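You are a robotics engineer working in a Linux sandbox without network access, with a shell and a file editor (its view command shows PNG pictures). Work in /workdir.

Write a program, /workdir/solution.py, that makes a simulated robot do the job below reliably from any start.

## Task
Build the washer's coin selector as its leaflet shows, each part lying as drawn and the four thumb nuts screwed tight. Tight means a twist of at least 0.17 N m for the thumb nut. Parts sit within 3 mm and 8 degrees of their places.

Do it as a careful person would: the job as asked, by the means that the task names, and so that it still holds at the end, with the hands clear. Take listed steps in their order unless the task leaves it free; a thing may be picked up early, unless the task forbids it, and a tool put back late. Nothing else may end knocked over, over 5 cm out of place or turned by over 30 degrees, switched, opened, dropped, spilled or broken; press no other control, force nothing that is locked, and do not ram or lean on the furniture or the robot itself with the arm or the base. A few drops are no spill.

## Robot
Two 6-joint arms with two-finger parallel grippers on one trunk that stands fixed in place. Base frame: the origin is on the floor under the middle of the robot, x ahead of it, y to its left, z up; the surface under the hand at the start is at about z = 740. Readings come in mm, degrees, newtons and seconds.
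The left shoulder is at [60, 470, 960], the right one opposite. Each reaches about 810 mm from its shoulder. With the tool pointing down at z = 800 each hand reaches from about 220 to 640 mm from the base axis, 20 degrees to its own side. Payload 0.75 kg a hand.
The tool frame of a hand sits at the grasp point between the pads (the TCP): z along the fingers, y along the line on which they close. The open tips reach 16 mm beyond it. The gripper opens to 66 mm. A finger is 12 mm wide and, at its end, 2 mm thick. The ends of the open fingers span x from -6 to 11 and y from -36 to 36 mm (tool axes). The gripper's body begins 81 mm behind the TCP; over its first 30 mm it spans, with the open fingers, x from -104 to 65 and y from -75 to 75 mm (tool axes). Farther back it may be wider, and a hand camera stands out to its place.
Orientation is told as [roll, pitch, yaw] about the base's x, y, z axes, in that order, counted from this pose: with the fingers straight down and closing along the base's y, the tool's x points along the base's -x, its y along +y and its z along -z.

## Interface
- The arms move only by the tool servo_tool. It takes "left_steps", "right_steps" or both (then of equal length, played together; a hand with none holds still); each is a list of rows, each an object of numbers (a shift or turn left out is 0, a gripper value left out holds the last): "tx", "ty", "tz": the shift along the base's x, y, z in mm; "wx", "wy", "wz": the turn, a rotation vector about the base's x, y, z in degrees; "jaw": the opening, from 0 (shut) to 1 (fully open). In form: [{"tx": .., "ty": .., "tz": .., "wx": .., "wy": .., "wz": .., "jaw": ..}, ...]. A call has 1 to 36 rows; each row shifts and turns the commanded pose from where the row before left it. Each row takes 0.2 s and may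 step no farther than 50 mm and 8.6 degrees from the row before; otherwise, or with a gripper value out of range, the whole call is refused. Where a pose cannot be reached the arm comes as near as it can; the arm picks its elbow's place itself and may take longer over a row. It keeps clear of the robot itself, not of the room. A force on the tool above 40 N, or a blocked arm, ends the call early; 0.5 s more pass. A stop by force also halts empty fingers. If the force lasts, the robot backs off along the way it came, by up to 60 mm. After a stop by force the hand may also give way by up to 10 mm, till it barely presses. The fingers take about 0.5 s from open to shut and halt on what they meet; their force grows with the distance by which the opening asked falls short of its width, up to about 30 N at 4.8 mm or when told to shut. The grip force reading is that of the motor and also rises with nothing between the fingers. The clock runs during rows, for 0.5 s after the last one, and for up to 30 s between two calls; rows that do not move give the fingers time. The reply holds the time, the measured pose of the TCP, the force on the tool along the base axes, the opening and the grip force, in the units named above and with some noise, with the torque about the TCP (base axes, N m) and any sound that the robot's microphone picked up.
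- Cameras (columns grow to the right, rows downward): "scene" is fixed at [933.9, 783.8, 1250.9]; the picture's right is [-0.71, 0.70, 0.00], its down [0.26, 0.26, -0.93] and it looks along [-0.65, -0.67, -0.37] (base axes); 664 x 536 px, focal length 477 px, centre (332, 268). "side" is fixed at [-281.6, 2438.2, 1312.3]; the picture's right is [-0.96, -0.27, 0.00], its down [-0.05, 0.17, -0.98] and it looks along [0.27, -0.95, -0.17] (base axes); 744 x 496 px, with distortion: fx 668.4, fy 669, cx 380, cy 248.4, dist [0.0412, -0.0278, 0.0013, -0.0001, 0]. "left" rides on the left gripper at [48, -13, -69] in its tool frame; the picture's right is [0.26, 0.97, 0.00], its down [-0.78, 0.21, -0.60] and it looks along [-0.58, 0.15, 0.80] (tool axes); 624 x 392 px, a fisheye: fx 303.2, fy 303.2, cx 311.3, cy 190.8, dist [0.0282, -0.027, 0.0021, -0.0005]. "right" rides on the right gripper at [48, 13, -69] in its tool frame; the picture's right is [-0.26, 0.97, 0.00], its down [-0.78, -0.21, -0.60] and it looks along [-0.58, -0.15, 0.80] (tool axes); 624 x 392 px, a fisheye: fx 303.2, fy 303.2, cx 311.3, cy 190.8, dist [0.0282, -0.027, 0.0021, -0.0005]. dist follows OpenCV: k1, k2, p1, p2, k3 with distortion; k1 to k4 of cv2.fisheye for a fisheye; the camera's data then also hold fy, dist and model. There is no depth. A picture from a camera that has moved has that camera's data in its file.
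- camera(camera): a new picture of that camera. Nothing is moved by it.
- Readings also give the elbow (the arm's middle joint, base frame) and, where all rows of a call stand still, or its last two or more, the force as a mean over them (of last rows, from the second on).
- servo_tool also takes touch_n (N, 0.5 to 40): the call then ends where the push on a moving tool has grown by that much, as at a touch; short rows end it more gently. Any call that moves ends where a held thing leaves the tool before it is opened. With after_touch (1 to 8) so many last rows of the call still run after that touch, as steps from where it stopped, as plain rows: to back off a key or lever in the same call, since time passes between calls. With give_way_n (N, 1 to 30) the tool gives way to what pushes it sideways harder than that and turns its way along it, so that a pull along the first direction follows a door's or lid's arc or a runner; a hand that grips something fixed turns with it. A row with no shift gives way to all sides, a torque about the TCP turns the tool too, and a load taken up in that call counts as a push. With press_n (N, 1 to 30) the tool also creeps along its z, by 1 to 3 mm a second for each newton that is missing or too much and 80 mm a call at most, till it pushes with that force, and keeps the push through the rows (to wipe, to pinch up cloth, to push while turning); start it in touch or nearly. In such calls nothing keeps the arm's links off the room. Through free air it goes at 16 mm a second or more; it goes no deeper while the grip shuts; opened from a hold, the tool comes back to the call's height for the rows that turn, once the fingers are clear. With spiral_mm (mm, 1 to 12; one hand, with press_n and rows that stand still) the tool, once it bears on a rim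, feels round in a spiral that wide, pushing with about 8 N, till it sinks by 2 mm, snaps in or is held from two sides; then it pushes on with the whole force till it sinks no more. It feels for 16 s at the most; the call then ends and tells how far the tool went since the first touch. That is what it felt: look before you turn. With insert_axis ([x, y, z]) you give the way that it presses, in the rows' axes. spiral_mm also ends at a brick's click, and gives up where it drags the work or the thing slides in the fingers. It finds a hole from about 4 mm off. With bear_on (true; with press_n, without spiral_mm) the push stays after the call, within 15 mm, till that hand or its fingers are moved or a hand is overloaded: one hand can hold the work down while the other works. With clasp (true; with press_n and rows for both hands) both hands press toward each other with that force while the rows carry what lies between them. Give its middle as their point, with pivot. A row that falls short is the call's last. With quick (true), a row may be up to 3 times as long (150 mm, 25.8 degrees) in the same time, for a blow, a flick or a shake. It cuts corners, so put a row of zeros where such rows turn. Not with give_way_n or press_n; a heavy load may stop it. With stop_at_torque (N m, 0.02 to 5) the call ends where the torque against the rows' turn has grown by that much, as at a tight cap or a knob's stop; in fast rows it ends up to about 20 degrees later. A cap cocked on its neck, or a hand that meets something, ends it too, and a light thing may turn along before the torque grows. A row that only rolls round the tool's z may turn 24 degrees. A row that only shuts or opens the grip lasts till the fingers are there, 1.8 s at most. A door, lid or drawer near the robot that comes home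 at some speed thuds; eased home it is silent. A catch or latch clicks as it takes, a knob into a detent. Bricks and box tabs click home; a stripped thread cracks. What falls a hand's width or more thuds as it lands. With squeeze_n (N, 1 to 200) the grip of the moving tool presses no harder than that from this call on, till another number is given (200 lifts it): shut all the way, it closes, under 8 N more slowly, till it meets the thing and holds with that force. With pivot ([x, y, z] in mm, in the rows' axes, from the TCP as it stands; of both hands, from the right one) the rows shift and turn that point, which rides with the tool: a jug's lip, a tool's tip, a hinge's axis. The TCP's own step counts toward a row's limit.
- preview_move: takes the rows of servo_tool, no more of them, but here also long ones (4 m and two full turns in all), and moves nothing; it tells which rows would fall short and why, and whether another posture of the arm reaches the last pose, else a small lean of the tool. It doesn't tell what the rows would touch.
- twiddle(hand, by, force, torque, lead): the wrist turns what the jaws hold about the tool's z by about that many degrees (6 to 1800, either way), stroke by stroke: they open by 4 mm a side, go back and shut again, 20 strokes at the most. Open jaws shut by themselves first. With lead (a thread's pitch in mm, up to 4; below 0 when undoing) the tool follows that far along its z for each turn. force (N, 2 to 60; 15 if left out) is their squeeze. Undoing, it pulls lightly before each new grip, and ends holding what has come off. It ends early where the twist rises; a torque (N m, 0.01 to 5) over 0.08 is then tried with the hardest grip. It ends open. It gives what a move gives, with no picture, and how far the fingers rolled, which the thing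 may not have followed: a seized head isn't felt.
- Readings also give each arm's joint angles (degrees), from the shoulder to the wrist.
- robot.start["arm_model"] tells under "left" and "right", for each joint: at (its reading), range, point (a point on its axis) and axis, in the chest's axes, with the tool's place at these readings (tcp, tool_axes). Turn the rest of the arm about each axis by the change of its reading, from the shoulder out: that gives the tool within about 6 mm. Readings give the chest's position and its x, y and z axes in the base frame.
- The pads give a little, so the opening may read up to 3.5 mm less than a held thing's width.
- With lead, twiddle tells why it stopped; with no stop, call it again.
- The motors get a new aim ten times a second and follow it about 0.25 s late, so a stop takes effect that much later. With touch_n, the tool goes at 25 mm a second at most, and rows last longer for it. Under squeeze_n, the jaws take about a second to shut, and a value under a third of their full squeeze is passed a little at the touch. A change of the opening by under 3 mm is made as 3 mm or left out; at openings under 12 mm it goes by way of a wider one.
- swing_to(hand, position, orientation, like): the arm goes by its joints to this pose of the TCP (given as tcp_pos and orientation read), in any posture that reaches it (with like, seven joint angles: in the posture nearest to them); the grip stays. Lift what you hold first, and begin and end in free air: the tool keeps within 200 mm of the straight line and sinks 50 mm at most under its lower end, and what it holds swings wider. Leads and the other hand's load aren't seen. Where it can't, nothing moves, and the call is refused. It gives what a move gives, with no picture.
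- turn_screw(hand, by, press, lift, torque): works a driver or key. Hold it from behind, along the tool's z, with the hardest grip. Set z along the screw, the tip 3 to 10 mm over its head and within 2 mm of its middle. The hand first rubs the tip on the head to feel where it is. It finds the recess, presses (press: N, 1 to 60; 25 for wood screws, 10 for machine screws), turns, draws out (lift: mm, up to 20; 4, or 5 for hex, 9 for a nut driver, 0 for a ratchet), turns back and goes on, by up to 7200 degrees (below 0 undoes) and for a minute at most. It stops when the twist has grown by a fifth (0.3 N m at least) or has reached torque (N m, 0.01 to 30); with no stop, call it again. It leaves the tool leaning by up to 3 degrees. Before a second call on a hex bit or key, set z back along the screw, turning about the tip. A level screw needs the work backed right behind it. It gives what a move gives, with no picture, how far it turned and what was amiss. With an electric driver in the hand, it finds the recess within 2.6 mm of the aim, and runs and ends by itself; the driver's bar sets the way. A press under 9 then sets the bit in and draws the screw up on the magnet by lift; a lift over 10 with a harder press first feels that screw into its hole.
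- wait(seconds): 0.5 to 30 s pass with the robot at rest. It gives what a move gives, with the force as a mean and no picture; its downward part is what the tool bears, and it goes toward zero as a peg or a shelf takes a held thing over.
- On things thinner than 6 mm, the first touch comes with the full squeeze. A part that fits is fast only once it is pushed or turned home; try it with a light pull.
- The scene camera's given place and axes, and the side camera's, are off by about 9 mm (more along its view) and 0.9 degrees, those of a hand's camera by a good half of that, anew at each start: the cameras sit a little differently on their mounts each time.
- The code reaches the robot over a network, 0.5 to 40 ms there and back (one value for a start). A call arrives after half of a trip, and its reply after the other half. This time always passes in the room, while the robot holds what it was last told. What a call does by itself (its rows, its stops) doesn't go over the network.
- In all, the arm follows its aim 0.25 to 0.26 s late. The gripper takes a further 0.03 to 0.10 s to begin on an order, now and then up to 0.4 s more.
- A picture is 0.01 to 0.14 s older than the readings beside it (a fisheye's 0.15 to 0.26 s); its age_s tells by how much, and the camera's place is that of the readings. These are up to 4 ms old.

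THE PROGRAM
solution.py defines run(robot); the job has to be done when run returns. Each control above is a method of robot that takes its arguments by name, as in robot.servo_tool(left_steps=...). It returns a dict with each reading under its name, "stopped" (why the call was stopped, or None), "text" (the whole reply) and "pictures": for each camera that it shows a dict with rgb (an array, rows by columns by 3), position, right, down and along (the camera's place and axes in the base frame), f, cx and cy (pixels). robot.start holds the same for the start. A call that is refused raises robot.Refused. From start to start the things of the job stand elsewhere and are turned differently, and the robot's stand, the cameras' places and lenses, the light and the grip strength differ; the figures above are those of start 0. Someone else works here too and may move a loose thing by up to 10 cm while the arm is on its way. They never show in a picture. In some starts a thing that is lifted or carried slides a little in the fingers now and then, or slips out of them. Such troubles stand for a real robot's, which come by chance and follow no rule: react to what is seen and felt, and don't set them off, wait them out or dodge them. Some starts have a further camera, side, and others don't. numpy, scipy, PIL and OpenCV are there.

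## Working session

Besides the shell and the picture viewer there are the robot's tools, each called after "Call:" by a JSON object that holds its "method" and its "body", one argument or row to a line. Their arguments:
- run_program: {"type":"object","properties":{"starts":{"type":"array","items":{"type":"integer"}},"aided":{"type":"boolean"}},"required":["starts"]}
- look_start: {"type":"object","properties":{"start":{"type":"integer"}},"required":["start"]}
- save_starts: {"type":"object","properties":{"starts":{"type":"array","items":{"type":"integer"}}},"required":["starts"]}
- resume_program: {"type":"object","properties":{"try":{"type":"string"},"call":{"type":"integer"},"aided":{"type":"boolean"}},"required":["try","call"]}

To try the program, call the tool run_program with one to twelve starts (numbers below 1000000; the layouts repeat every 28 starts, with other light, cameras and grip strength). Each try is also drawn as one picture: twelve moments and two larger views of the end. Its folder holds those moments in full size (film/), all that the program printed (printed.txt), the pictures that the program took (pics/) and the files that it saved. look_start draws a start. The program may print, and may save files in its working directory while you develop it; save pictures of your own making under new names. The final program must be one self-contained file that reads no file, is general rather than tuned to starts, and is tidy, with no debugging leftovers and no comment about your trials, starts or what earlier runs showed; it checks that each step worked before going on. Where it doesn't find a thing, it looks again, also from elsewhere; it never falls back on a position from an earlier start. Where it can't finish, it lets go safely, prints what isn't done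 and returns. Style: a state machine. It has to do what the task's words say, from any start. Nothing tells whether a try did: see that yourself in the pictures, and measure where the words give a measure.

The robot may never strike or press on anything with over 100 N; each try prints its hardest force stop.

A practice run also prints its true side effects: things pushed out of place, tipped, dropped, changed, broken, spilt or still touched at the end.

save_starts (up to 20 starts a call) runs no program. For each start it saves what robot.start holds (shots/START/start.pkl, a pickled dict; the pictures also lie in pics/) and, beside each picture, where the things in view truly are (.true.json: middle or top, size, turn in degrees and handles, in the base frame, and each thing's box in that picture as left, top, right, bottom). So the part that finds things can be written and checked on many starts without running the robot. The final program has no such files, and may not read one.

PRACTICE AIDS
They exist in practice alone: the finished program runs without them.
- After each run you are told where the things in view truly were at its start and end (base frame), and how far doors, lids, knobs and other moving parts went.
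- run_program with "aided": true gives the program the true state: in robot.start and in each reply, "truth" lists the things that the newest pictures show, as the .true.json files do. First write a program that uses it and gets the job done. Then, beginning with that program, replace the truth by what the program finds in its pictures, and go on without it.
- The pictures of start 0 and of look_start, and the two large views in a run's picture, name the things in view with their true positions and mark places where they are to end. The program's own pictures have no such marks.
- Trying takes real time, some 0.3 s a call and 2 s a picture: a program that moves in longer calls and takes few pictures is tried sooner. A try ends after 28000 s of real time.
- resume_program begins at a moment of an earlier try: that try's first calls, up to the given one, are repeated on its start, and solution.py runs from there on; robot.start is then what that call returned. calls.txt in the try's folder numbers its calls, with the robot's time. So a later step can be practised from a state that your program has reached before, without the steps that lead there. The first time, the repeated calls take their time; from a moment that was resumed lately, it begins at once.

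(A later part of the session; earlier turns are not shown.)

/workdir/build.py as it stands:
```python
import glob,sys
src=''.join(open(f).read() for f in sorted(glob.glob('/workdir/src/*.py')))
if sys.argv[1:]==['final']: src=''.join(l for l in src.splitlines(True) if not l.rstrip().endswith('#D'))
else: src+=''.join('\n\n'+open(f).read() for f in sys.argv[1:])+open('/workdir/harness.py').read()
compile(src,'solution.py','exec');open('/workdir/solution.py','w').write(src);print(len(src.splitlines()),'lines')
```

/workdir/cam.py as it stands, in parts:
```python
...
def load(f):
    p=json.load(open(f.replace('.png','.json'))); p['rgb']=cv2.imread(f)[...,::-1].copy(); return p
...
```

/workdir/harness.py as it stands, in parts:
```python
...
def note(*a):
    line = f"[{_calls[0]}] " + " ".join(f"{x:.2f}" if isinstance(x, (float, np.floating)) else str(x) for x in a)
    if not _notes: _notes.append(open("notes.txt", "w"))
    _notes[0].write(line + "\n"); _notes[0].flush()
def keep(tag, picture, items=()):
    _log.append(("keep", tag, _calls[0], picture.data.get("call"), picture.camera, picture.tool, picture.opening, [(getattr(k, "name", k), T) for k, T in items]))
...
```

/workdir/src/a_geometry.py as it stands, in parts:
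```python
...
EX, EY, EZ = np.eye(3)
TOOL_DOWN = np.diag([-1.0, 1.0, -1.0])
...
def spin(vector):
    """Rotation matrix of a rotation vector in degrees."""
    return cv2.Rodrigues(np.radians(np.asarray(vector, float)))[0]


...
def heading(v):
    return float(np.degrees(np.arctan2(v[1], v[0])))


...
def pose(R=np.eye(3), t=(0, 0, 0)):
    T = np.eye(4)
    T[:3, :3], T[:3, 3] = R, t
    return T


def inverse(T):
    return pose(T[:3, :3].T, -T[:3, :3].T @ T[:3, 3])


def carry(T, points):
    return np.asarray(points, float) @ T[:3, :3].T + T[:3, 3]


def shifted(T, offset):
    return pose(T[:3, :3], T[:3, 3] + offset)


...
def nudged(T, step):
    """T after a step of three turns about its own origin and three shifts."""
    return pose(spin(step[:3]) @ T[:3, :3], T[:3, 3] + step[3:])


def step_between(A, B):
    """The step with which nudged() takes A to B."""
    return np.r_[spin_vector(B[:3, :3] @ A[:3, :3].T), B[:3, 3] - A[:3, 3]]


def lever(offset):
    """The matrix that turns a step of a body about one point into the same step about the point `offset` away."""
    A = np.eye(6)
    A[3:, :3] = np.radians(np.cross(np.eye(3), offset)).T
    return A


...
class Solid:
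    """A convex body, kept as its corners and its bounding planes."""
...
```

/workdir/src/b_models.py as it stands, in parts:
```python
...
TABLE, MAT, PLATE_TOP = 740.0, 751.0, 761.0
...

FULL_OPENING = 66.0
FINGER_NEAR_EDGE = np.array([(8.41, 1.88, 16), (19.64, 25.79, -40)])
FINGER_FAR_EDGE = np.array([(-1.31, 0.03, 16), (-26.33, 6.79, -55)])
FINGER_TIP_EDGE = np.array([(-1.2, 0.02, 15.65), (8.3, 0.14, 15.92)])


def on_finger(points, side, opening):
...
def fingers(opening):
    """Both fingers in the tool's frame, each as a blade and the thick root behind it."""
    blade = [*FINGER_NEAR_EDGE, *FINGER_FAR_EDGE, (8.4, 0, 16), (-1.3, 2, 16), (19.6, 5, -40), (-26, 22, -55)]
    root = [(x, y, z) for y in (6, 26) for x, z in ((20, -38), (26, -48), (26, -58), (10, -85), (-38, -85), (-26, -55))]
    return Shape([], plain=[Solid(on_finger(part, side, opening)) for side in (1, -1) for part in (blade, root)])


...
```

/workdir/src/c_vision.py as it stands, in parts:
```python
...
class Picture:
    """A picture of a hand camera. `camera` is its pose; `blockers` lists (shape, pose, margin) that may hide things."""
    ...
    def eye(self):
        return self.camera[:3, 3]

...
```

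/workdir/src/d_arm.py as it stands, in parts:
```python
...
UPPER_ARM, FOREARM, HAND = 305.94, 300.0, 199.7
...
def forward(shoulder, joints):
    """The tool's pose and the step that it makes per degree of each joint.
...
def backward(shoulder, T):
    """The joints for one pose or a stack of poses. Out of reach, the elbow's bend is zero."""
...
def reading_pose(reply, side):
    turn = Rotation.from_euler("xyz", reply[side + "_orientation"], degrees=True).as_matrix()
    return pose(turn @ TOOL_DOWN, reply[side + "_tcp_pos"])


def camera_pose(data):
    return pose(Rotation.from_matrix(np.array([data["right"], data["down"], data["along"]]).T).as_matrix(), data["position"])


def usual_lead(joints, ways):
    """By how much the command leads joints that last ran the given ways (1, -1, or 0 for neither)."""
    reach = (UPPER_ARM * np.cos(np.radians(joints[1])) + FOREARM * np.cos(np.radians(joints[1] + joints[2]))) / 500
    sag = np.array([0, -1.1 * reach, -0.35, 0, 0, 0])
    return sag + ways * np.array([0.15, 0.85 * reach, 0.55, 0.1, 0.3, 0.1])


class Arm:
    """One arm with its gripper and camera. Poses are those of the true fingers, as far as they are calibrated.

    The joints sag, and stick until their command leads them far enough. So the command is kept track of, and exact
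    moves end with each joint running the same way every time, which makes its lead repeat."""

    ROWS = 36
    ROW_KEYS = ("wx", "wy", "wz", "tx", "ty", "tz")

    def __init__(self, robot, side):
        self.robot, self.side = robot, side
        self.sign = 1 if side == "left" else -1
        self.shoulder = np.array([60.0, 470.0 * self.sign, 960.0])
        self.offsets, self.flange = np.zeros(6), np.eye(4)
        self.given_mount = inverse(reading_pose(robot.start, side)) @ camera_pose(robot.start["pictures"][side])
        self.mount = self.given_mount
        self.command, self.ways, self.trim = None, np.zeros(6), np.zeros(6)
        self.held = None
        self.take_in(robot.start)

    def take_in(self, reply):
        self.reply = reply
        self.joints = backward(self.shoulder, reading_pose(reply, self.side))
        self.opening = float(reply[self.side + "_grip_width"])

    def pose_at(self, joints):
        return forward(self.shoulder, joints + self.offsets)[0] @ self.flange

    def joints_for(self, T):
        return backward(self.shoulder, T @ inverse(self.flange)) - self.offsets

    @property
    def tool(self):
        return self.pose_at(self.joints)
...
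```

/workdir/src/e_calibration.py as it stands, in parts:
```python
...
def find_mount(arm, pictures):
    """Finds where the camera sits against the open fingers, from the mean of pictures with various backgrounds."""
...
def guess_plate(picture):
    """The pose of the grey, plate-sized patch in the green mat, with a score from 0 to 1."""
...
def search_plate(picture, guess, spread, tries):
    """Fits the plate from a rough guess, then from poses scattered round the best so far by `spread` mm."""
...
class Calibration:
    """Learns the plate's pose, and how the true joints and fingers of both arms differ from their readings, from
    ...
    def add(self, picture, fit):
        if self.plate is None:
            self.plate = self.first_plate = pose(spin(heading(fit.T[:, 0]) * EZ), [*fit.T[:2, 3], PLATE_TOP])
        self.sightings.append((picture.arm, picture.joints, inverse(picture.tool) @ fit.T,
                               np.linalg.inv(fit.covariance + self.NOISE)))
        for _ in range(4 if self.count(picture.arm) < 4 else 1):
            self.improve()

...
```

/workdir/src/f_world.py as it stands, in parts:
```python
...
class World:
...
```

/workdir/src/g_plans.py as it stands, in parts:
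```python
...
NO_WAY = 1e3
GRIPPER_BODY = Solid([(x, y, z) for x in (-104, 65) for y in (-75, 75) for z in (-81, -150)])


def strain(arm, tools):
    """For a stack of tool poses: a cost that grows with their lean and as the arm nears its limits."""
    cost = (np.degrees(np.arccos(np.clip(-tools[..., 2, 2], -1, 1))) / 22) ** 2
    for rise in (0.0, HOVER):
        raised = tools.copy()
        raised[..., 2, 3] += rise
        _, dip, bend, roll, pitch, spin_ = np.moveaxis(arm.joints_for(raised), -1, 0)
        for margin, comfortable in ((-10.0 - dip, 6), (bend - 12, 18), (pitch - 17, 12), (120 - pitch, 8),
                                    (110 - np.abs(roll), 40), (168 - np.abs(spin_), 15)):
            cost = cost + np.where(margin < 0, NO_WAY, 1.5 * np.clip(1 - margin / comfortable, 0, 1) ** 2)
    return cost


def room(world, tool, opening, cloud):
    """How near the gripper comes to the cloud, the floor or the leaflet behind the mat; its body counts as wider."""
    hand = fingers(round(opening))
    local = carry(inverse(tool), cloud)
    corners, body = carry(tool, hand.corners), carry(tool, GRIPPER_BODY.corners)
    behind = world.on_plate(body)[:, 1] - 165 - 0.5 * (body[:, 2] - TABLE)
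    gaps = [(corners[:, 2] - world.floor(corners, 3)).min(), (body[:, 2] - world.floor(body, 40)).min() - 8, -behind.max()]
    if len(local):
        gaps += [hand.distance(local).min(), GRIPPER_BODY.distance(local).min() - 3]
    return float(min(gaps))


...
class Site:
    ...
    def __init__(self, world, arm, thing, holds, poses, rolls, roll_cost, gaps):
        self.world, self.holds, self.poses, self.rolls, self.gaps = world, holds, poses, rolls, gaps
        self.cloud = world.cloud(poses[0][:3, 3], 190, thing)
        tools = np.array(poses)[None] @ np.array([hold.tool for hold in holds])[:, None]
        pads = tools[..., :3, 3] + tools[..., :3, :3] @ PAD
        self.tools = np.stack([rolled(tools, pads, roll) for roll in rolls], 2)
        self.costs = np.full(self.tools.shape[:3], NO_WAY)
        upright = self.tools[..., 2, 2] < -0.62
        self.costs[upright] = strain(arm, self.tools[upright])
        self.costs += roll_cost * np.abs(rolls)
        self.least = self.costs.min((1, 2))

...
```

View /workdir/pics/m1.png

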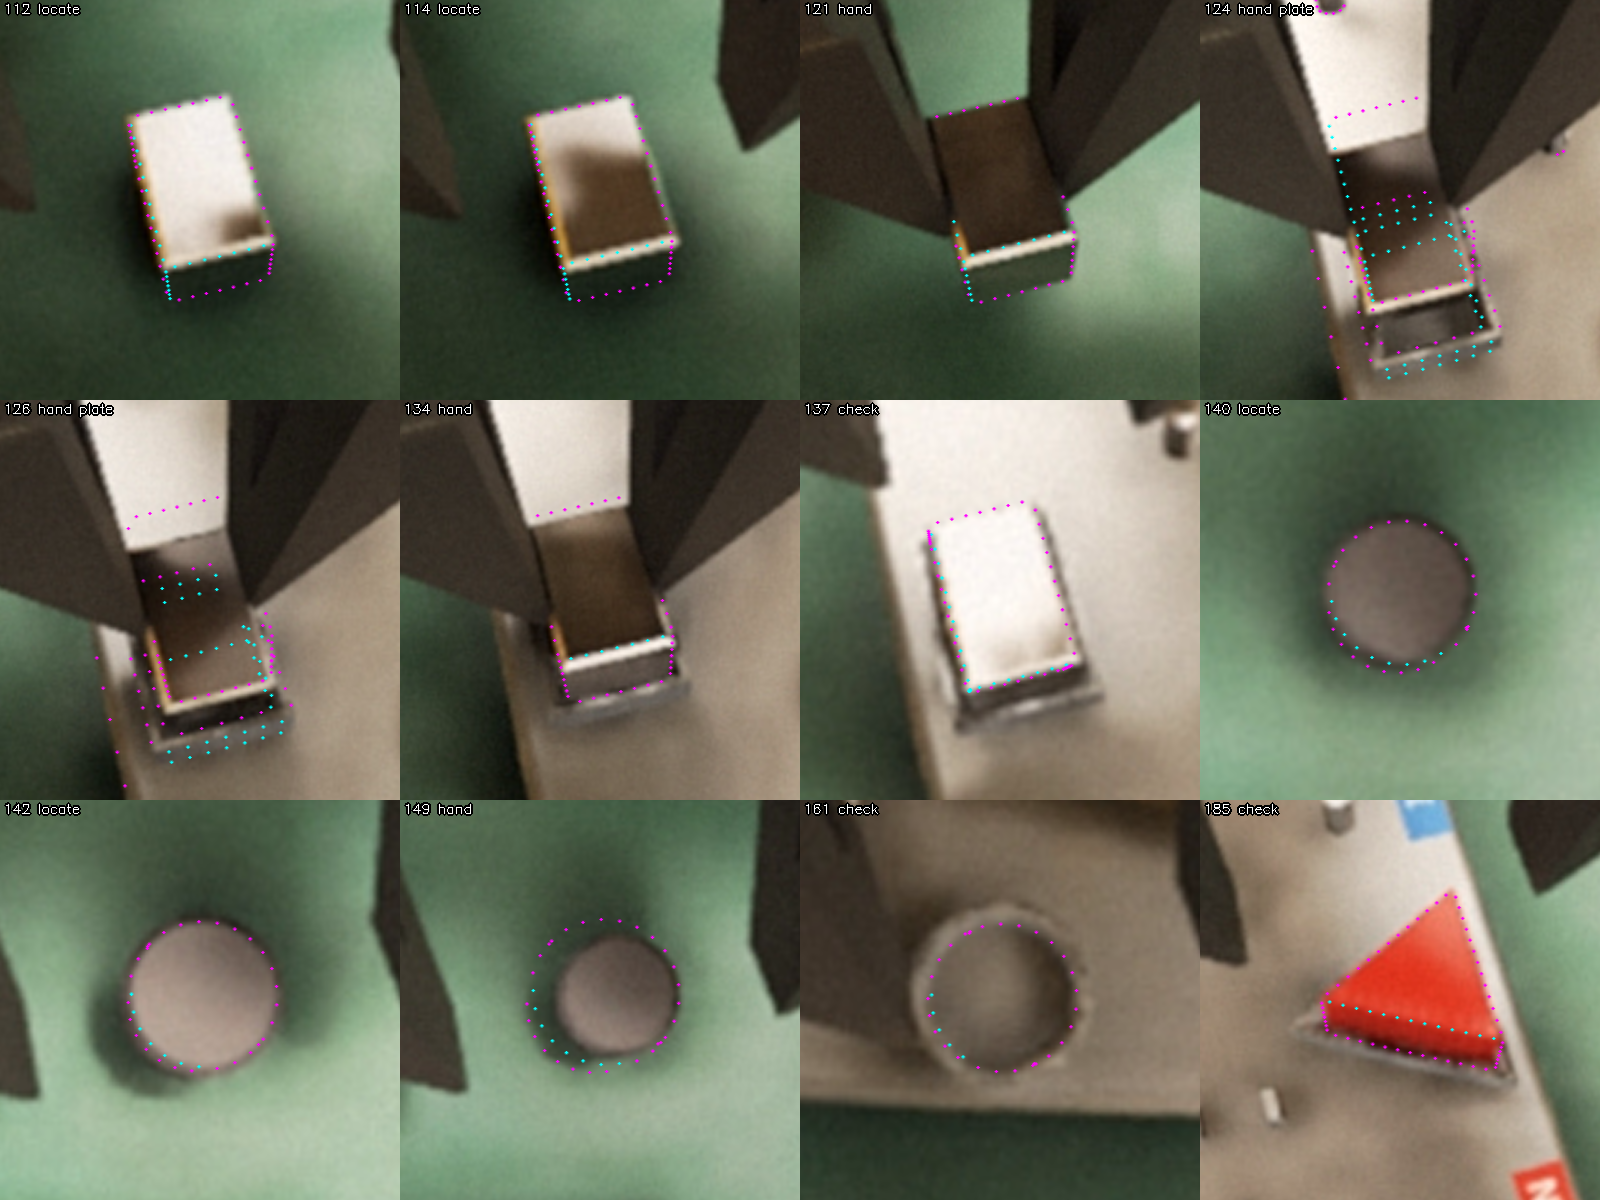

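```bash
cd /workdir && python3 - <<'EOF'
s=open('src/d_arm.py').read()
i=s.index('def usual_lead')
s=s[:i]+'''def usual_lead(joints, ways):
    """By how much the command leads joints that last ran the given ways (1, -1, or 0 for neither)."""
    reach = (UPPER_ARM * np.cos(np.radians(joints[1])) + FOREARM * np.cos(np.radians(joints[1] + joints[2]))) / 540
    return np.array([0, -1.15 * reach, -0.38, 0, 0, 0]) + ways * np.array([0.15, 0.83 * reach, 0.2, 0.12, 0.12, 0.12])


class Slipped(Exception):
    """The part has left the fingers."""


class Hindered(Exception):
    """A move that should have been free was stopped."""


class Arm:
    """One arm with its gripper and camera. Poses are those of the true fingers, as far as they are calibrated.

    The joints sag, and stick until their command leads them far enough. So the command is kept track of, and exact
    moves end with each joint running the same way every time, which makes its lead repeat."""

    ROWS = 36
    ROW_KEYS = ("wx", "wy", "wz", "tx", "ty", "tz")
    DEAD_BAND = np.array([0.3, 1.8, 1.1, 0.2, 0.6, 0.2])
    NEWTON_METRES_PER_DEGREE = 2.7

    def __init__(self, robot, side):
        self.robot, self.side = robot, side
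        self.sign = 1 if side == "left" else -1
        self.shoulder = np.array([60.0, 470.0 * self.sign, 960.0])
        self.offsets, self.flange = np.zeros(6), np.eye(4)
        self.given_mount = inverse(reading_pose(robot.start, side)) @ camera_pose(robot.start["pictures"][side])
        self.mount = self.given_mount
        self.command, self.ways, self.trim = None, np.zeros(6), None
        self.load = None
        self.take_in(robot.start)

    def take_in(self, reply):
        self.reply = reply
        self.joints = backward(self.shoulder, reading_pose(reply, self.side))
        self.opening = float(reply[self.side + "_grip_width"])
        if self.load and self.opening < self.load.grip.width - 5:
            self.command = None
            raise Slipped

    def pose_at(self, joints):
        return forward(self.shoulder, joints + self.offsets)[0] @ self.flange

    def joints_for(self, T):
        return backward(self.shoulder, T @ inverse(self.flange)) - self.offsets

    @property
    def tool(self):
        return self.pose_at(self.joints)

    def miss(self, T):
        """How far the fingertips are from their place, with an error in height counting less."""
        step = lever(18 * self.tool[:3, 2]) @ step_between(self.tool, T)
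        return float(np.linalg.norm(step * [0.2, 0.2, 0.4, 1, 1, 0.35]))

    def look(self, blockers=()):
        data = self.robot.camera(camera=self.side)["pictures"][self.side]
        self.joints = backward(self.shoulder, camera_pose(data) @ inverse(self.given_mount))
        return self.picture(data, self.joints, self.opening, blockers)

    def picture(self, data, joints, opening, blockers=()):
        tool = self.pose_at(joints)
        picture = Picture(data, tool @ self.mount, [(fingers(round(opening)), tool, 1.0), *blockers])
        picture.arm, picture.data, picture.joints, picture.opening, picture.tool = self, data, joints, opening, tool
        return picture

    def swing(self, aim):
        """Sets the command to these joint values, which must be near the present ones."""
        T, self.command = forward(self.shoulder, aim)[0], None
        angles = Rotation.from_matrix(T[:3, :3] @ TOOL_DOWN).as_euler("xyz", degrees=True)
        try:
            self.take_in(self.robot.swing_to(hand=self.side, position=T[:3, 3].tolist(), orientation=angles.tolist(),
                                             like=list(self.reply[self.side + "_joint angles"])))
        except self.robot.Refused as refusal:
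            raise Hindered(str(refusal)) from None
        self.command = T

    def relax(self):
        """Sets the command to where it just holds the arm up."""
        self.ways = np.zeros(6)
        self.swing(self.joints + usual_lead(self.joints, self.ways))

    def rows_through(self, aims, step_mm=49.0):
        """The rows that take the command through these joint values."""
        if self.command is None:
            self.relax()
        rows, last = [], self.command
        for aim in aims:
            T = forward(self.shoulder, aim)[0]
            step = step_between(last, T)
            only_rolls = np.linalg.norm(np.r_[np.cross(step[:3], T[:3, 2]), step[3:]]) < 0.01
            count = int(max(np.linalg.norm(step[:3]) / (23.5 if only_rolls else 8.5), np.linalg.norm(step[3:]) / step_mm)) + 1
            rows += [dict(zip(self.ROW_KEYS, (step / count).tolist())) for _ in range(count)]
            last = T
        return rows

    def play(self, rows, **options):
        """Plays rows, in as many calls as they need. Returns why they were stopped, or None."""
        command, self.command = self.command, None
        for first in range(0, len(rows), self.ROWS):
            self.take_in(self.robot.servo_tool(**{self.side + "_steps": rows[first:first + self.ROWS]}, **options))
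            if self.reply["stopped"]:
                return self.reply["stopped"]
        if command is not None and "press_n" not in options:
            for row in rows:
                command = nudged(command, np.array([row.get(key, 0.0) for key in self.ROW_KEYS]))
            self.command = command
        return None

    def line(self, T, step_mm=15.0, start=None):
        """The joint path of a straight move to T."""
        start = self.tool if start is None else start
        step = step_between(start, T)
        count = int(max(np.linalg.norm(step[:3]) / 8, np.linalg.norm(step[3:]) / step_mm)) + 1
        return [self.joints_for(nudged(start, step * (k + 1) / count)) for k in range(count)]

    def aloft(self, T):
        """T, raised if need be until the gripper and its load pass over all that lies on the mat."""
        points = np.r_[GRIPPER_CORNERS, self.load.corners] if self.load else GRIPPER_CORNERS
        return shifted(T, EZ * max(0.0, CLEAR_HEIGHT - carry(T, points)[:, 2].min()))

    def route(self, stops):
        """The joint path that rises, goes by the joints from stop to stop, and comes straight down on the last."""
        start, end = self.tool, stops[-1]
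        stops = [self.aloft(T) for T in (start, *stops)]
        path = self.line(stops[0], 20.0) if stops[0][2, 3] > start[2, 3] + 1 else []
        for A, B in zip(stops, stops[1:]):
            a, b = self.joints_for(A), self.joints_for(B)
            span = np.abs(b - a)
            count = int(max(span[:3].max() / 4.2, span[3:].max() / 7.5, np.linalg.norm(B[:3, 3] - A[:3, 3]) / 40)) + 1
            path += [self.joints_for(self.aloft(self.pose_at(a + (b - a) * (k + 1) / count))) for k in range(count)]
        return path + (self.line(end, 15.0, stops[-1]) if stops[-1][2, 3] > end[2, 3] + 1 else [])

    def follow(self, path, opening=None):
        """Moves through free air along a joint path."""
        aims, last, ways = [], self.joints, self.ways
        for joints in path:
            moves = np.abs(joints - last) > 0.05
            ways, last = np.where(moves, np.sign(joints - last), ways), np.where(moves, joints, last)
            aims.append(joints + usual_lead(joints, ways))
        rows = self.rows_through(aims) + [{}]
        if opening is not None:
            rows[0]["jaw"] = opening / FULL_OPENING
        self.ways = ways
        if self.play(rows):
            raise Hindered(self.reply["stopped"])

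    def travel(self, *stops, opening=None):
        self.trim = None
        self.follow(self.route(stops), opening)

    def rise(self, mm):
        self.follow(self.line(shifted(self.tool, mm * EZ), 8.0))

    def come_down(self, T, tolerance, tries=4):
        """Comes down on T from a little above, again and again until the fingertips are within the tolerance."""
        goal = self.joints_for(T)
        fall = goal - self.joints_for(shifted(T, 5 * EZ))
        for _ in range(tries):
            self.ways = np.where(np.abs(fall) > 0.05, np.sign(fall), 1)
            trim, gain = (np.zeros(6), 0.9) if self.trim is None else (self.trim, 0.6)
            aim = goal + usual_lead(goal, self.ways) + trim
            self.swing(aim - self.ways * (np.maximum(np.abs(fall), 0.25) + self.DEAD_BAND))
            self.swing(aim)
            self.trim = np.clip(trim + gain * (goal - self.joints), -0.9, 0.9)
            note("  down", (lever(18 * T[:3, 2]) @ step_between(T, self.tool)))  #D
            if self.miss(T) < tolerance:
                return True
        return False

    def lower(self, T, push=0.0):
        """Goes on down to T after come_down, and then pushes for a moment with so many newtons."""
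        goal = self.joints_for(T)
        aim = goal + (usual_lead(goal, self.ways) + self.trim) * [0, 1, 1, 1, 1, 1]
        torques = -push * np.degrees(forward(self.shoulder, goal)[1][5]) / 1000
        pushing = aim + torques / self.NEWTON_METRES_PER_DEGREE
        return self.play(self.rows_through([aim, pushing, pushing, aim] if push else [aim, aim], 2.5))

    def set_opening(self, opening, **options):
        return self.play([{"jaw": float(np.clip(opening / FULL_OPENING, 0, 1))}], **options)

    def shut(self, squeeze=200.0):
        """Shuts the fingers until they press."""
        for _ in range(3):
            self.set_opening(0, squeeze_n=squeeze)
            if self.reply[self.side + "_finger_force"] > min(0.6 * squeeze, 12):
                break
'''
open('src/d_arm.py','w').write(s)

s=open('src/b_models.py').read()
s=s.replace('''FULL_OPENING = 66.0
''','''FULL_OPENING = 66.0
CLEAR_HEIGHT = 820.0
GRIPPER_BODY = Solid([(x, y, z) for x in (-104, 65) for y in (-75, 75) for z in (-81, -150)])
CAMERA_BODY = Solid([(x, y, z) for x, z in ((66, -56), (30, -83), (44, -101), (80, -74)) for y in (-38, 38)])
GRIPPER_CORNERS = np.r_[GRIPPER_BODY.corners, CAMERA_BODY.corners, [(x, y, 16) for x in (-2, 9) for y in (-35, 35)]]
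''')
open('src/b_models.py','w').write(s)
s=open('src/g_plans.py').read()
s=s.replace('''GRIPPER_BODY = Solid([(x, y, z) for x in (-104, 65) for y in (-75, 75) for z in (-81, -150)])
''','')
a=s.index('def strain');b=s.index('def room')
s=s[:a]+'''def lean_of(tools):
    return np.degrees(np.arccos(np.clip(-tools[..., 2, 2], -1, 1)))


def strain(arm, tools, rises=(0.0, 55.0)):
    """For a stack of tool poses: a cost that grows as the arm nears its limits there or straight above."""
    cost = 0.0
    for rise in rises:
        raised = tools.copy()
        raised[..., 2, 3] += rise
        _, dip, bend, roll, pitch, twist = np.moveaxis(arm.joints_for(raised), -1, 0)
        for margin, comfortable in ((-10.5 - dip, 6), (dip + 135, 10), (bend - 18, 18), (150 - bend, 10), (pitch - 17, 12),
                                    (120 - pitch, 8), (110 - np.abs(roll), 40), (168 - np.abs(twist), 15)):
            cost = cost + np.where(margin < 0, NO_WAY, 1.5 * np.clip(1 - margin / comfortable, 0, 1) ** 2)
    return cost


def viewpoint(arm, target, distance, turn=0.0, least_lean=-15):
    """The most upright pose that the arm takes with ease in which the target lies `distance` beyond its TCP."""
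    facing = spin(EZ * heading(target - arm.shoulder))
    turns = [facing @ spin(-EY * lean) @ spin(EZ * turn) @ TOOL_DOWN for lean in range(least_lean, 66, 5)]
    tools = np.array([pose(R, target - R @ [-12, 0, distance]) for R in turns])
    return tools[np.argmin(strain(arm, tools, [0.0]) + 0.1 * np.arange(len(tools)))]


'''+s[b:]
s=s.replace("self.costs[upright] = strain(arm, self.tools[upright])","self.costs[upright] = strain(arm, self.tools[upright]) + (lean_of(self.tools[upright]) / 22) ** 2")
open('src/g_plans.py','w').write(s)
EOF
cat > exp6.py <<'EOF'
def park(arm): arm.travel(pose(TOOL_DOWN,(300,430*arm.sign,940)))
def run(robot):
    arms=[Arm(robot,s) for s in('left','right')];cal=Calibration(arms);world=World(cal);pics=[]
    park(arms[1])
    for arm in arms:
        mine=[]
        for x,y in((290,20),(430,20),(430,180),(290,180),(290,340),(430,340),(430,500),(290,500)):
            arm.travel(viewpoint(arm,np.array([x,y*arm.sign,MAT]),170));mine.append(arm.look())
        find_mount(arm,mine);pics+=[arm.picture(p.data,p.joints,p.opening) for p in mine]
    g=sorted(((*guess_plate(p),p.data['call']) for p in pics if abs(p.eye[1])<330),key=lambda a:-a[0]);note('guess',[(round(float(a[0]),2),a[1][:2,3].round(),a[2]) for a in g]);guess=g[0][1]
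    for arm in sorted(arms,key=lambda a:-a.sign*guess[1,3]):
        for k,(turn,lean,d,off) in enumerate(((0,0,130,(0,0)),(80,0,110,(0,0)),(-80,0,110,(0,0)),(0,30,100,(0,0)),(0,-10,80,(-20,60)))):
            plate=guess if cal.plate is None else cal.plate
            arm.travel(viewpoint(arm,plate[:3,3]+[off[0],off[1]*arm.sign,0],d,turn,lean));p=arm.look()
            if k==0: plate=guess_plate(p)[1]
            f=search_plate(p,plate,8 if k==0 else 4,12);note('plate',arm.side,f.score,f.count,step_between(plate,f.T),arm.joints);keep('plate',p,[('plate',f.T)])
            if f.score>.45: cal.add(p,f)
        note('cal',cal.plate[:3,3],heading(cal.plate[:,0]),cal.state[6:])
        for y in(20,180,340,500):
            arm.travel(viewpoint(arm,np.array([cal.plate[0,3]+110,y*arm.sign,MAT]),170,0,10));pics.append(arm.look())
        park(arm)
    pickle.dump(dict(plate=cal.plate,arms=[(a.offsets,a.flange,a.mount) for a in arms],pics=[(p.arm.side,p.data['call'],p.joints,p.opening) for p in pics]),open('survey.pkl','wb'))
EOF
python3 build.py exp6.py
```

```text
1217 lines
```

Call:
{"method": "run_program", "body": {
  "starts": [0,2,4,9,14,18,22,1],
  "aided": true
}}

```text
start 0: the program ran to its end; ended at 101 s after 73 calls; force stops 0; side effects: none; picture: runs/017_start0/film.png
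truly, at the start (base frame, mm): long coin ramp middle [622.0, -208.0, 757.0], turned -151.0 degrees; short coin ramp middle [527.0, -339.0, 758.0], turned 58.0 degrees; parting wedge middle [331.0, -47.0, 758.0], turned 175.0 degrees; brake magnet middle [311.0, -103.0, 758.0], turned 92.0 degrees; gauge roller middle [374.0, -380.0, 758.0], turned -147.0 degrees; bounce anvil middle [355.0, -417.0, 758.0], turned 120.0 degrees; coin cradle middle [389.0, 5.0, 758.0], turned -87.0 degrees; return lever middle [559.0, -452.0, 758.0], turned -147.0 degrees; counting switch middle [468.0, -230.0, 758.0], turned 111.0 degrees; selector cover middle [540.0, 225.0, 776.0], turned -90.0 degrees; cover spacer middle [387.0, -83.0, 759.0], turned -69.0 degrees; cover spacer middle [293.0, -31.0, 759.0], turned -106.0 degrees; cover spacer middle [420.0, 240.0, 759.0], turned -90.0 degrees; cover spacer middle [481.0, 357.0, 759.0], turned 135.0 degrees; thumb nut middle [315.0, 103.0, 757.0], turned -174.0 degrees; thumb nut middle [348.0, -119.0, 757.0], turned -95.0 degrees
truly, at the end (base frame, mm): long coin ramp middle [622.0, -208.0, 757.0], turned -151.0 degrees; short coin ramp middle [527.0, -339.0, 758.0], turned 58.0 degrees; parting wedge middle [331.0, -47.0, 758.0], turned 175.0 degrees; brake magnet middle [311.0, -103.0, 758.0], turned 92.0 degrees; gauge roller middle [374.0, -380.0, 758.0], turned -147.0 degrees; bounce anvil middle [355.0, -417.0, 758.0], turned 120.0 degrees; coin cradle middle [389.0, 5.0, 758.0], turned -87.0 degrees; return lever middle [559.0, -452.0, 758.0], turned -147.0 degrees; counting switch middle [468.0, -230.0, 758.0], turned 111.0 degrees; selector cover middle [540.0, 225.0, 776.0], turned -90.0 degrees; cover spacer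 middle [387.0, -83.0, 759.0], turned -69.0 degrees; cover spacer middle [293.0, -31.0, 759.0], turned -106.0 degrees; cover spacer middle [420.0, 240.0, 759.0], turned -90.0 degrees; cover spacer middle [481.0, 357.0, 759.0], turned 135.0 degrees; thumb nut middle [315.0, 103.0, 757.0], turned -174.0 degrees; thumb nut middle [348.0, -119.0, 757.0], turned -95.0 degrees
calls 73 real 96 cpu 4

start 2: the program ran to its end; ended at 103 s after 73 calls; force stops 0; side effects: none; picture: runs/017_start2/film.png
truly, at the start (base frame, mm): long coin ramp middle [341.0, 4.0, 758.0], turned 4.0 degrees; short coin ramp middle [407.0, -255.0, 758.0], turned 27.0 degrees; parting wedge middle [640.0, -127.0, 746.0], turned -92.0 degrees; brake magnet middle [382.0, 122.0, 758.0], turned 68.0 degrees; gauge roller middle [572.0, -319.0, 758.0], turned 10.0 degrees; bounce anvil middle [604.0, -325.0, 758.0], turned 7.0 degrees; coin cradle middle [486.0, -136.0, 758.0], turned 71.0 degrees; return lever middle [316.0, -248.0, 758.0], turned 77.0 degrees; counting switch middle [382.0, -61.0, 758.0], turned 99.0 degrees; selector cover middle [540.0, 325.0, 776.0], turned -90.0 degrees; cover spacer middle [642.0, 302.0, 748.0], turned -126.0 degrees; cover spacer middle [356.0, 165.0, 759.0], turned 114.0 degrees; cover spacer middle [318.0, 357.0, 759.0], turned -116.0 degrees; cover spacer middle [374.0, 384.0, 759.0], turned 149.0 degrees; thumb nut middle [417.0, 178.0, 757.0], turned -68.0 degrees; thumb nut middle [361.0, 84.0, 757.0], turned -88.0 degrees
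truly, at the end (base frame, mm): long coin ramp middle [341.0, 4.0, 758.0], turned 4.0 degrees; short coin ramp middle [407.0, -255.0, 758.0], turned 27.0 degrees; parting wedge middle [640.0, -127.0, 746.0], turned -92.0 degrees; brake magnet middle [382.0, 122.0, 758.0], turned 68.0 degrees; gauge roller middle [572.0, -319.0, 758.0], turned 10.0 degrees; bounce anvil middle [604.0, -325.0, 758.0], turned 7.0 degrees; coin cradle middle [486.0, -136.0, 758.0], turned 71.0 degrees; return lever middle [316.0, -248.0, 758.0], turned 77.0 degrees; counting switch middle [382.0, -61.0, 758.0], turned 99.0 degrees; selector cover middle [540.0, 325.0, 776.0], turned -90.0 degrees; cover spacer middle [642.0, 302.0, 748.0], turned -126.0 degrees; cover spacer middle [356.0, 165.0, 759.0], turned 114.0 degrees; cover spacer middle [318.0, 357.0, 759.0], turned -116.0 degrees; cover spacer middle [374.0, 384.0, 759.0], turned 149.0 degrees; thumb nut middle [417.0, 178.0, 757.0], turned -68.0 degrees; thumb nut middle [361.0, 84.0, 757.0], turned -88.0 degrees
calls 73 real 96 cpu 4

start 4: the program ran to its end; ended at 102 s after 73 calls; force stops 0; side effects: none; picture: runs/017_start4/film.png
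truly, at the start (base frame, mm): long coin ramp middle [614.0, 76.0, 758.0], turned 30.0 degrees; short coin ramp middle [417.0, -317.0, 758.0], turned -4.0 degrees; parting wedge middle [364.0, 174.0, 758.0], turned -8.0 degrees; brake magnet middle [382.0, -46.0, 758.0], turned 162.0 degrees; gauge roller middle [372.0, -225.0, 758.0], turned -149.0 degrees; bounce anvil middle [608.0, -298.0, 758.0], turned -138.0 degrees; coin cradle middle [389.0, 17.0, 758.0], turned -74.0 degrees; return lever middle [514.0, -250.0, 758.0], turned -16.0 degrees; counting switch middle [587.0, -19.0, 758.0], turned 23.0 degrees; selector cover middle [540.0, 375.0, 776.0], turned -90.0 degrees; cover spacer middle [295.0, 82.0, 759.0], turned 128.0 degrees; cover spacer middle [306.0, 155.0, 759.0], turned 52.0 degrees; cover spacer middle [420.0, 390.0, 759.0], turned -90.0 degrees; cover spacer middle [396.0, 564.0, 746.0], turned 2.0 degrees; thumb nut middle [632.0, 240.0, 748.0], turned 5.0 degrees; thumb nut middle [379.0, 358.0, 757.0], turned 73.0 degrees
truly, at the end (base frame, mm): long coin ramp middle [614.0, 76.0, 758.0], turned 30.0 degrees; short coin ramp middle [417.0, -317.0, 758.0], turned -4.0 degrees; parting wedge middle [364.0, 174.0, 758.0], turned -8.0 degrees; brake magnet middle [382.0, -46.0, 758.0], turned 162.0 degrees; gauge roller middle [372.0, -225.0, 758.0], turned -149.0 degrees; bounce anvil middle [608.0, -298.0, 758.0], turned -138.0 degrees; coin cradle middle [389.0, 17.0, 758.0], turned -74.0 degrees; return lever middle [514.0, -250.0, 758.0], turned -16.0 degrees; counting switch middle [587.0, -19.0, 758.0], turned 23.0 degrees; selector cover middle [540.0, 375.0, 776.0], turned -90.0 degrees; cover spacer middle [295.0, 82.0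, 759.0], turned 128.0 degrees; cover spacer middle [306.0, 155.0, 759.0], turned 52.0 degrees; cover spacer middle [420.0, 390.0, 759.0], turned -90.0 degrees; cover spacer middle [396.0, 564.0, 746.0], turned 2.0 degrees; thumb nut middle [632.0, 240.0, 748.0], turned 5.0 degrees; thumb nut middle [379.0, 358.0, 757.0], turned 73.0 degrees
calls 73 real 96 cpu 4

start 9: the program ran to its end; ended at 100 s after 73 calls; force stops 0; side effects: none; picture: runs/017_start9/film.png
truly, at the start (base frame, mm): long coin ramp middle [519.0, -134.0, 758.0], turned 26.0 degrees; short coin ramp middle [374.0, -313.0, 758.0], turned -131.0 degrees; parting wedge middle [336.0, 109.0, 758.0], turned 90.0 degrees; brake magnet middle [618.0, 122.0, 758.0], turned -152.0 degrees; gauge roller middle [635.0, -301.0, 749.0], turned -89.0 degrees; bounce anvil middle [541.0, -311.0, 758.0], turned -45.0 degrees; coin cradle middle [653.0, -123.0, 747.0], turned 63.0 degrees; return lever middle [448.0, -356.0, 758.0], turned 75.0 degrees; counting switch middle [318.0, -202.0, 758.0], turned -142.0 degrees; selector cover middle [540.0, 325.0, 776.0], turned -90.0 degrees; cover spacer middle [304.0, 282.0, 759.0], turned 17.0 degrees; cover spacer middle [353.0, 284.0, 759.0], turned 100.0 degrees; cover spacer middle [420.0, 340.0, 759.0], turned -90.0 degrees; cover spacer middle [374.0, 464.0, 759.0], turned -125.0 degrees; thumb nut middle [339.0, 37.0, 757.0], turned 5.0 degrees; thumb nut middle [298.0, 60.0, 757.0], turned 83.0 degrees
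truly, at the end (base frame, mm): long coin ramp middle [519.0, -134.0, 758.0], turned 26.0 degrees; short coin ramp middle [374.0, -313.0, 758.0], turned -131.0 degrees; parting wedge middle [336.0, 109.0, 758.0], turned 90.0 degrees; brake magnet middle [618.0, 122.0, 758.0], turned -152.0 degrees; gauge roller middle [635.0, -301.0, 749.0], turned -89.0 degrees; bounce anvil middle [541.0, -311.0, 758.0], turned -45.0 degrees; coin cradle middle [653.0, -123.0, 747.0], turned 63.0 degrees; return lever middle [448.0, -356.0, 758.0], turned 75.0 degrees; counting switch middle [318.0, -202.0, 758.0], turned -142.0 degrees; selector cover middle [540.0, 325.0, 776.0], turned -90.0 degrees; cover spacer middle [304.0, 282.0, 759.0], turned 17.0 degrees; cover spacer middle [353.0, 284.0, 759.0], turned 100.0 degrees; cover spacer middle [420.0, 340.0, 759.0], turned -90.0 degrees; cover spacer middle [374.0, 464.0, 759.0], turned -125.0 degrees; thumb nut middle [339.0, 37.0, 757.0], turned 5.0 degrees; thumb nut middle [298.0, 60.0, 757.0], turned 83.0 degrees
calls 73 real 96 cpu 4

start 14: the program ran to its end; ended at 102 s after 73 calls; force stops 0; side effects: none; picture: runs/017_start14/film.png
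truly, at the start (base frame, mm): long coin ramp middle [411.0, -285.0, 758.0], turned -150.0 degrees; short coin ramp middle [357.0, -414.0, 758.0], turned 114.0 degrees; parting wedge middle [302.0, -274.0, 758.0], turned -164.0 degrees; brake magnet middle [614.0, -274.0, 758.0], turned 75.0 degrees; gauge roller middle [472.0, -385.0, 758.0], turned -12.0 degrees; bounce anvil middle [533.0, -378.0, 758.0], turned -41.0 degrees; coin cradle middle [605.0, -227.0, 758.0], turned -57.0 degrees; return lever middle [633.0, -431.0, 749.0], turned 90.0 degrees; counting switch middle [558.0, -282.0, 758.0], turned 67.0 degrees; selector cover middle [540.0, 225.0, 776.0], turned -90.0 degrees; cover spacer middle [382.0, -20.0, 759.0], turned -114.0 degrees; cover spacer middle [338.0, -5.0, 759.0], turned -31.0 degrees; cover spacer middle [444.0, 257.0, 759.0], turned -55.0 degrees; cover spacer middle [390.0, 408.0, 746.0], turned -177.0 degrees; thumb nut middle [349.0, 194.0, 757.0], turned -15.0 degrees; thumb nut middle [291.0, 89.0, 757.0], turned 101.0 degrees
truly, at the end (base frame, mm): long coin ramp middle [411.0, -285.0, 758.0], turned -150.0 degrees; short coin ramp middle [357.0, -414.0, 758.0], turned 114.0 degrees; parting wedge middle [302.0, -274.0, 758.0], turned -164.0 degrees; brake magnet middle [614.0, -274.0, 758.0], turned 75.0 degrees; gauge roller middle [472.0, -385.0, 758.0], turned -12.0 degrees; bounce anvil middle [533.0, -378.0, 758.0], turned -41.0 degrees; coin cradle middle [605.0, -227.0, 758.0], turned -57.0 degrees; return lever middle [633.0, -431.0, 749.0], turned 90.0 degrees; counting switch middle [558.0, -282.0, 758.0], turned 67.0 degrees; selector cover middle [540.0, 225.0, 776.0], turned -90.0 degrees; cover spacer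 middle [382.0, -20.0, 759.0], turned -114.0 degrees; cover spacer middle [338.0, -5.0, 759.0], turned -31.0 degrees; cover spacer middle [444.0, 257.0, 759.0], turned -55.0 degrees; cover spacer middle [390.0, 408.0, 746.0], turned -177.0 degrees; thumb nut middle [349.0, 194.0, 757.0], turned -15.0 degrees; thumb nut middle [291.0, 89.0, 757.0], turned 101.0 degrees
calls 73 real 98 cpu 4

start 18: the program ran to its end; ended at 100 s after 73 calls; force stops 0; side effects: none; picture: runs/017_start18/film.png
truly, at the start (base frame, mm): long coin ramp middle [614.0, -92.0, 758.0], turned -177.0 degrees; short coin ramp middle [594.0, -380.0, 758.0], turned 133.0 degrees; parting wedge middle [633.0, 40.0, 758.0], turned -130.0 degrees; brake magnet middle [410.0, -29.0, 758.0], turned 46.0 degrees; gauge roller middle [580.0, -243.0, 758.0], turned -36.0 degrees; bounce anvil middle [640.0, -296.0, 758.0], turned -96.0 degrees; coin cradle middle [479.0, -153.0, 758.0], turned 82.0 degrees; return lever middle [372.0, -248.0, 758.0], turned 149.0 degrees; counting switch middle [434.0, 43.0, 758.0], turned 123.0 degrees; selector cover middle [590.0, 325.0, 776.0], turned -90.0 degrees; cover spacer middle [457.0, -69.0, 759.0], turned 61.0 degrees; cover spacer middle [380.0, 38.0, 759.0], turned 102.0 degrees; cover spacer middle [357.0, 325.0, 759.0], turned -22.0 degrees; cover spacer middle [467.0, 482.0, 759.0], turned -12.0 degrees; thumb nut middle [421.0, 270.0, 757.0], turned 171.0 degrees; thumb nut middle [436.0, 95.0, 757.0], turned -130.0 degrees
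truly, at the end (base frame, mm): long coin ramp middle [614.0, -92.0, 758.0], turned -177.0 degrees; short coin ramp middle [594.0, -380.0, 758.0], turned 133.0 degrees; parting wedge middle [633.0, 40.0, 758.0], turned -130.0 degrees; brake magnet middle [410.0, -29.0, 758.0], turned 46.0 degrees; gauge roller middle [580.0, -243.0, 758.0], turned -36.0 degrees; bounce anvil middle [640.0, -296.0, 758.0], turned -96.0 degrees; coin cradle middle [479.0, -153.0, 758.0], turned 82.0 degrees; return lever middle [372.0, -248.0, 758.0], turned 149.0 degrees; counting switch middle [434.0, 43.0, 758.0], turned 123.0 degrees; selector cover middle [590.0, 325.0, 776.0], turned -90.0 degrees; cover spacer middle [457.0, -69.0, 759.0], turned 61.0 degrees; cover spacer middle [380.0, 38.0, 759.0], turned 102.0 degrees; cover spacer middle [357.0, 325.0, 759.0], turned -22.0 degrees; cover spacer middle [467.0, 482.0, 759.0], turned -12.0 degrees; thumb nut middle [421.0, 270.0, 757.0], turned 171.0 degrees; thumb nut middle [436.0, 95.0, 757.0], turned -130.0 degrees
calls 73 real 97 cpu 4

start 22: the program ran to its end; ended at 99 s after 73 calls; force stops 0; side effects: none; picture: runs/017_start22/film.png
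truly, at the start (base frame, mm): long coin ramp middle [611.0, -139.0, 758.0], turned -158.0 degrees; short coin ramp middle [502.0, -539.0, 758.0], turned 168.0 degrees; parting wedge middle [660.0, -76.0, 747.0], turned -18.0 degrees; brake magnet middle [585.0, -239.0, 758.0], turned -113.0 degrees; gauge roller middle [395.0, -473.0, 758.0], turned 36.0 degrees; bounce anvil middle [459.0, -463.0, 758.0], turned 100.0 degrees; coin cradle middle [529.0, -351.0, 758.0], turned 156.0 degrees; return lever middle [632.0, -475.0, 749.0], turned 82.0 degrees; counting switch middle [651.0, -282.0, 747.0], turned 67.0 degrees; selector cover middle [540.0, 125.0, 776.0], turned -90.0 degrees; cover spacer middle [589.0, -71.0, 759.0], turned 141.0 degrees; cover spacer middle [387.0, -171.0, 759.0], turned 141.0 degrees; cover spacer middle [288.0, 156.0, 759.0], turned -2.0 degrees; cover spacer middle [391.0, 310.0, 746.0], turned 1.0 degrees; thumb nut middle [313.0, -250.0, 757.0], turned -135.0 degrees; thumb nut middle [323.0, -151.0, 757.0], turned -108.0 degrees
truly, at the end (base frame, mm): long coin ramp middle [611.0, -139.0, 758.0], turned -158.0 degrees; short coin ramp middle [502.0, -539.0, 758.0], turned 168.0 degrees; parting wedge middle [660.0, -76.0, 747.0], turned -18.0 degrees; brake magnet middle [585.0, -239.0, 758.0], turned -113.0 degrees; gauge roller middle [395.0, -473.0, 758.0], turned 36.0 degrees; bounce anvil middle [459.0, -463.0, 758.0], turned 100.0 degrees; coin cradle middle [529.0, -351.0, 758.0], turned 156.0 degrees; return lever middle [632.0, -475.0, 749.0], turned 82.0 degrees; counting switch middle [651.0, -282.0, 747.0], turned 67.0 degrees; selector cover middle [540.0, 125.0, 776.0], turned -90.0 degrees; cover spacer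 middle [589.0, -71.0, 759.0], turned 141.0 degrees; cover spacer middle [387.0, -171.0, 759.0], turned 141.0 degrees; cover spacer middle [288.0, 156.0, 759.0], turned -2.0 degrees; cover spacer middle [391.0, 310.0, 746.0], turned 1.0 degrees; thumb nut middle [313.0, -250.0, 757.0], turned -135.0 degrees; thumb nut middle [323.0, -151.0, 757.0], turned -108.0 degrees
calls 73 real 93 cpu 4

start 1: the program ran to its end; ended at 101 s after 73 calls; force stops 0; side effects: none; picture: runs/017_start1/film.png
truly, at the start (base frame, mm): long coin ramp middle [315.0, -103.0, 758.0], turned -119.0 degrees; short coin ramp middle [504.0, -467.0, 758.0], turned 173.0 degrees; parting wedge middle [585.0, 24.0, 758.0], turned -28.0 degrees; brake magnet middle [469.0, -201.0, 758.0], turned 117.0 degrees; gauge roller middle [583.0, -350.0, 758.0], turned 83.0 degrees; bounce anvil middle [614.0, -405.0, 758.0], turned -53.0 degrees; coin cradle middle [634.0, -164.0, 751.0], turned 95.0 degrees; return lever middle [392.0, -346.0, 758.0], turned 68.0 degrees; counting switch middle [454.0, -281.0, 758.0], turned 30.0 degrees; selector cover middle [540.0, 225.0, 776.0], turned -90.0 degrees; cover spacer middle [599.0, -133.0, 759.0], turned -42.0 degrees; cover spacer middle [302.0, 53.0, 759.0], turned -133.0 degrees; cover spacer middle [320.0, 252.0, 759.0], turned -3.0 degrees; cover spacer middle [355.0, 366.0, 759.0], turned 124.0 degrees; thumb nut middle [379.0, -25.0, 757.0], turned -122.0 degrees; thumb nut middle [344.0, 116.0, 757.0], turned 28.0 degrees
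truly, at the end (base frame, mm): long coin ramp middle [315.0, -103.0, 758.0], turned -119.0 degrees; short coin ramp middle [504.0, -467.0, 758.0], turned 173.0 degrees; parting wedge middle [585.0, 24.0, 758.0], turned -28.0 degrees; brake magnet middle [469.0, -201.0, 758.0], turned 117.0 degrees; gauge roller middle [583.0, -350.0, 758.0], turned 83.0 degrees; bounce anvil middle [614.0, -405.0, 758.0], turned -53.0 degrees; coin cradle middle [634.0, -164.0, 751.0], turned 95.0 degrees; return lever middle [392.0, -346.0, 758.0], turned 68.0 degrees; counting switch middle [454.0, -281.0, 758.0], turned 30.0 degrees; selector cover middle [540.0, 225.0, 776.0], turned -90.0 degrees; cover spacer middle [599.0, -133.0, 759.0], turned -42.0 degrees; cover spacer middle [302.0, 53.0, 759.0], turned -133.0 degrees; cover spacer middle [320.0, 252.0, 759.0], turned -3.0 degrees; cover spacer middle [355.0, 366.0, 759.0], turned 124.0 degrees; thumb nut middle [379.0, -25.0, 757.0], turned -122.0 degrees; thumb nut middle [344.0, 116.0, 757.0], turned 28.0 degrees
calls 73 real 97 cpu 4
```

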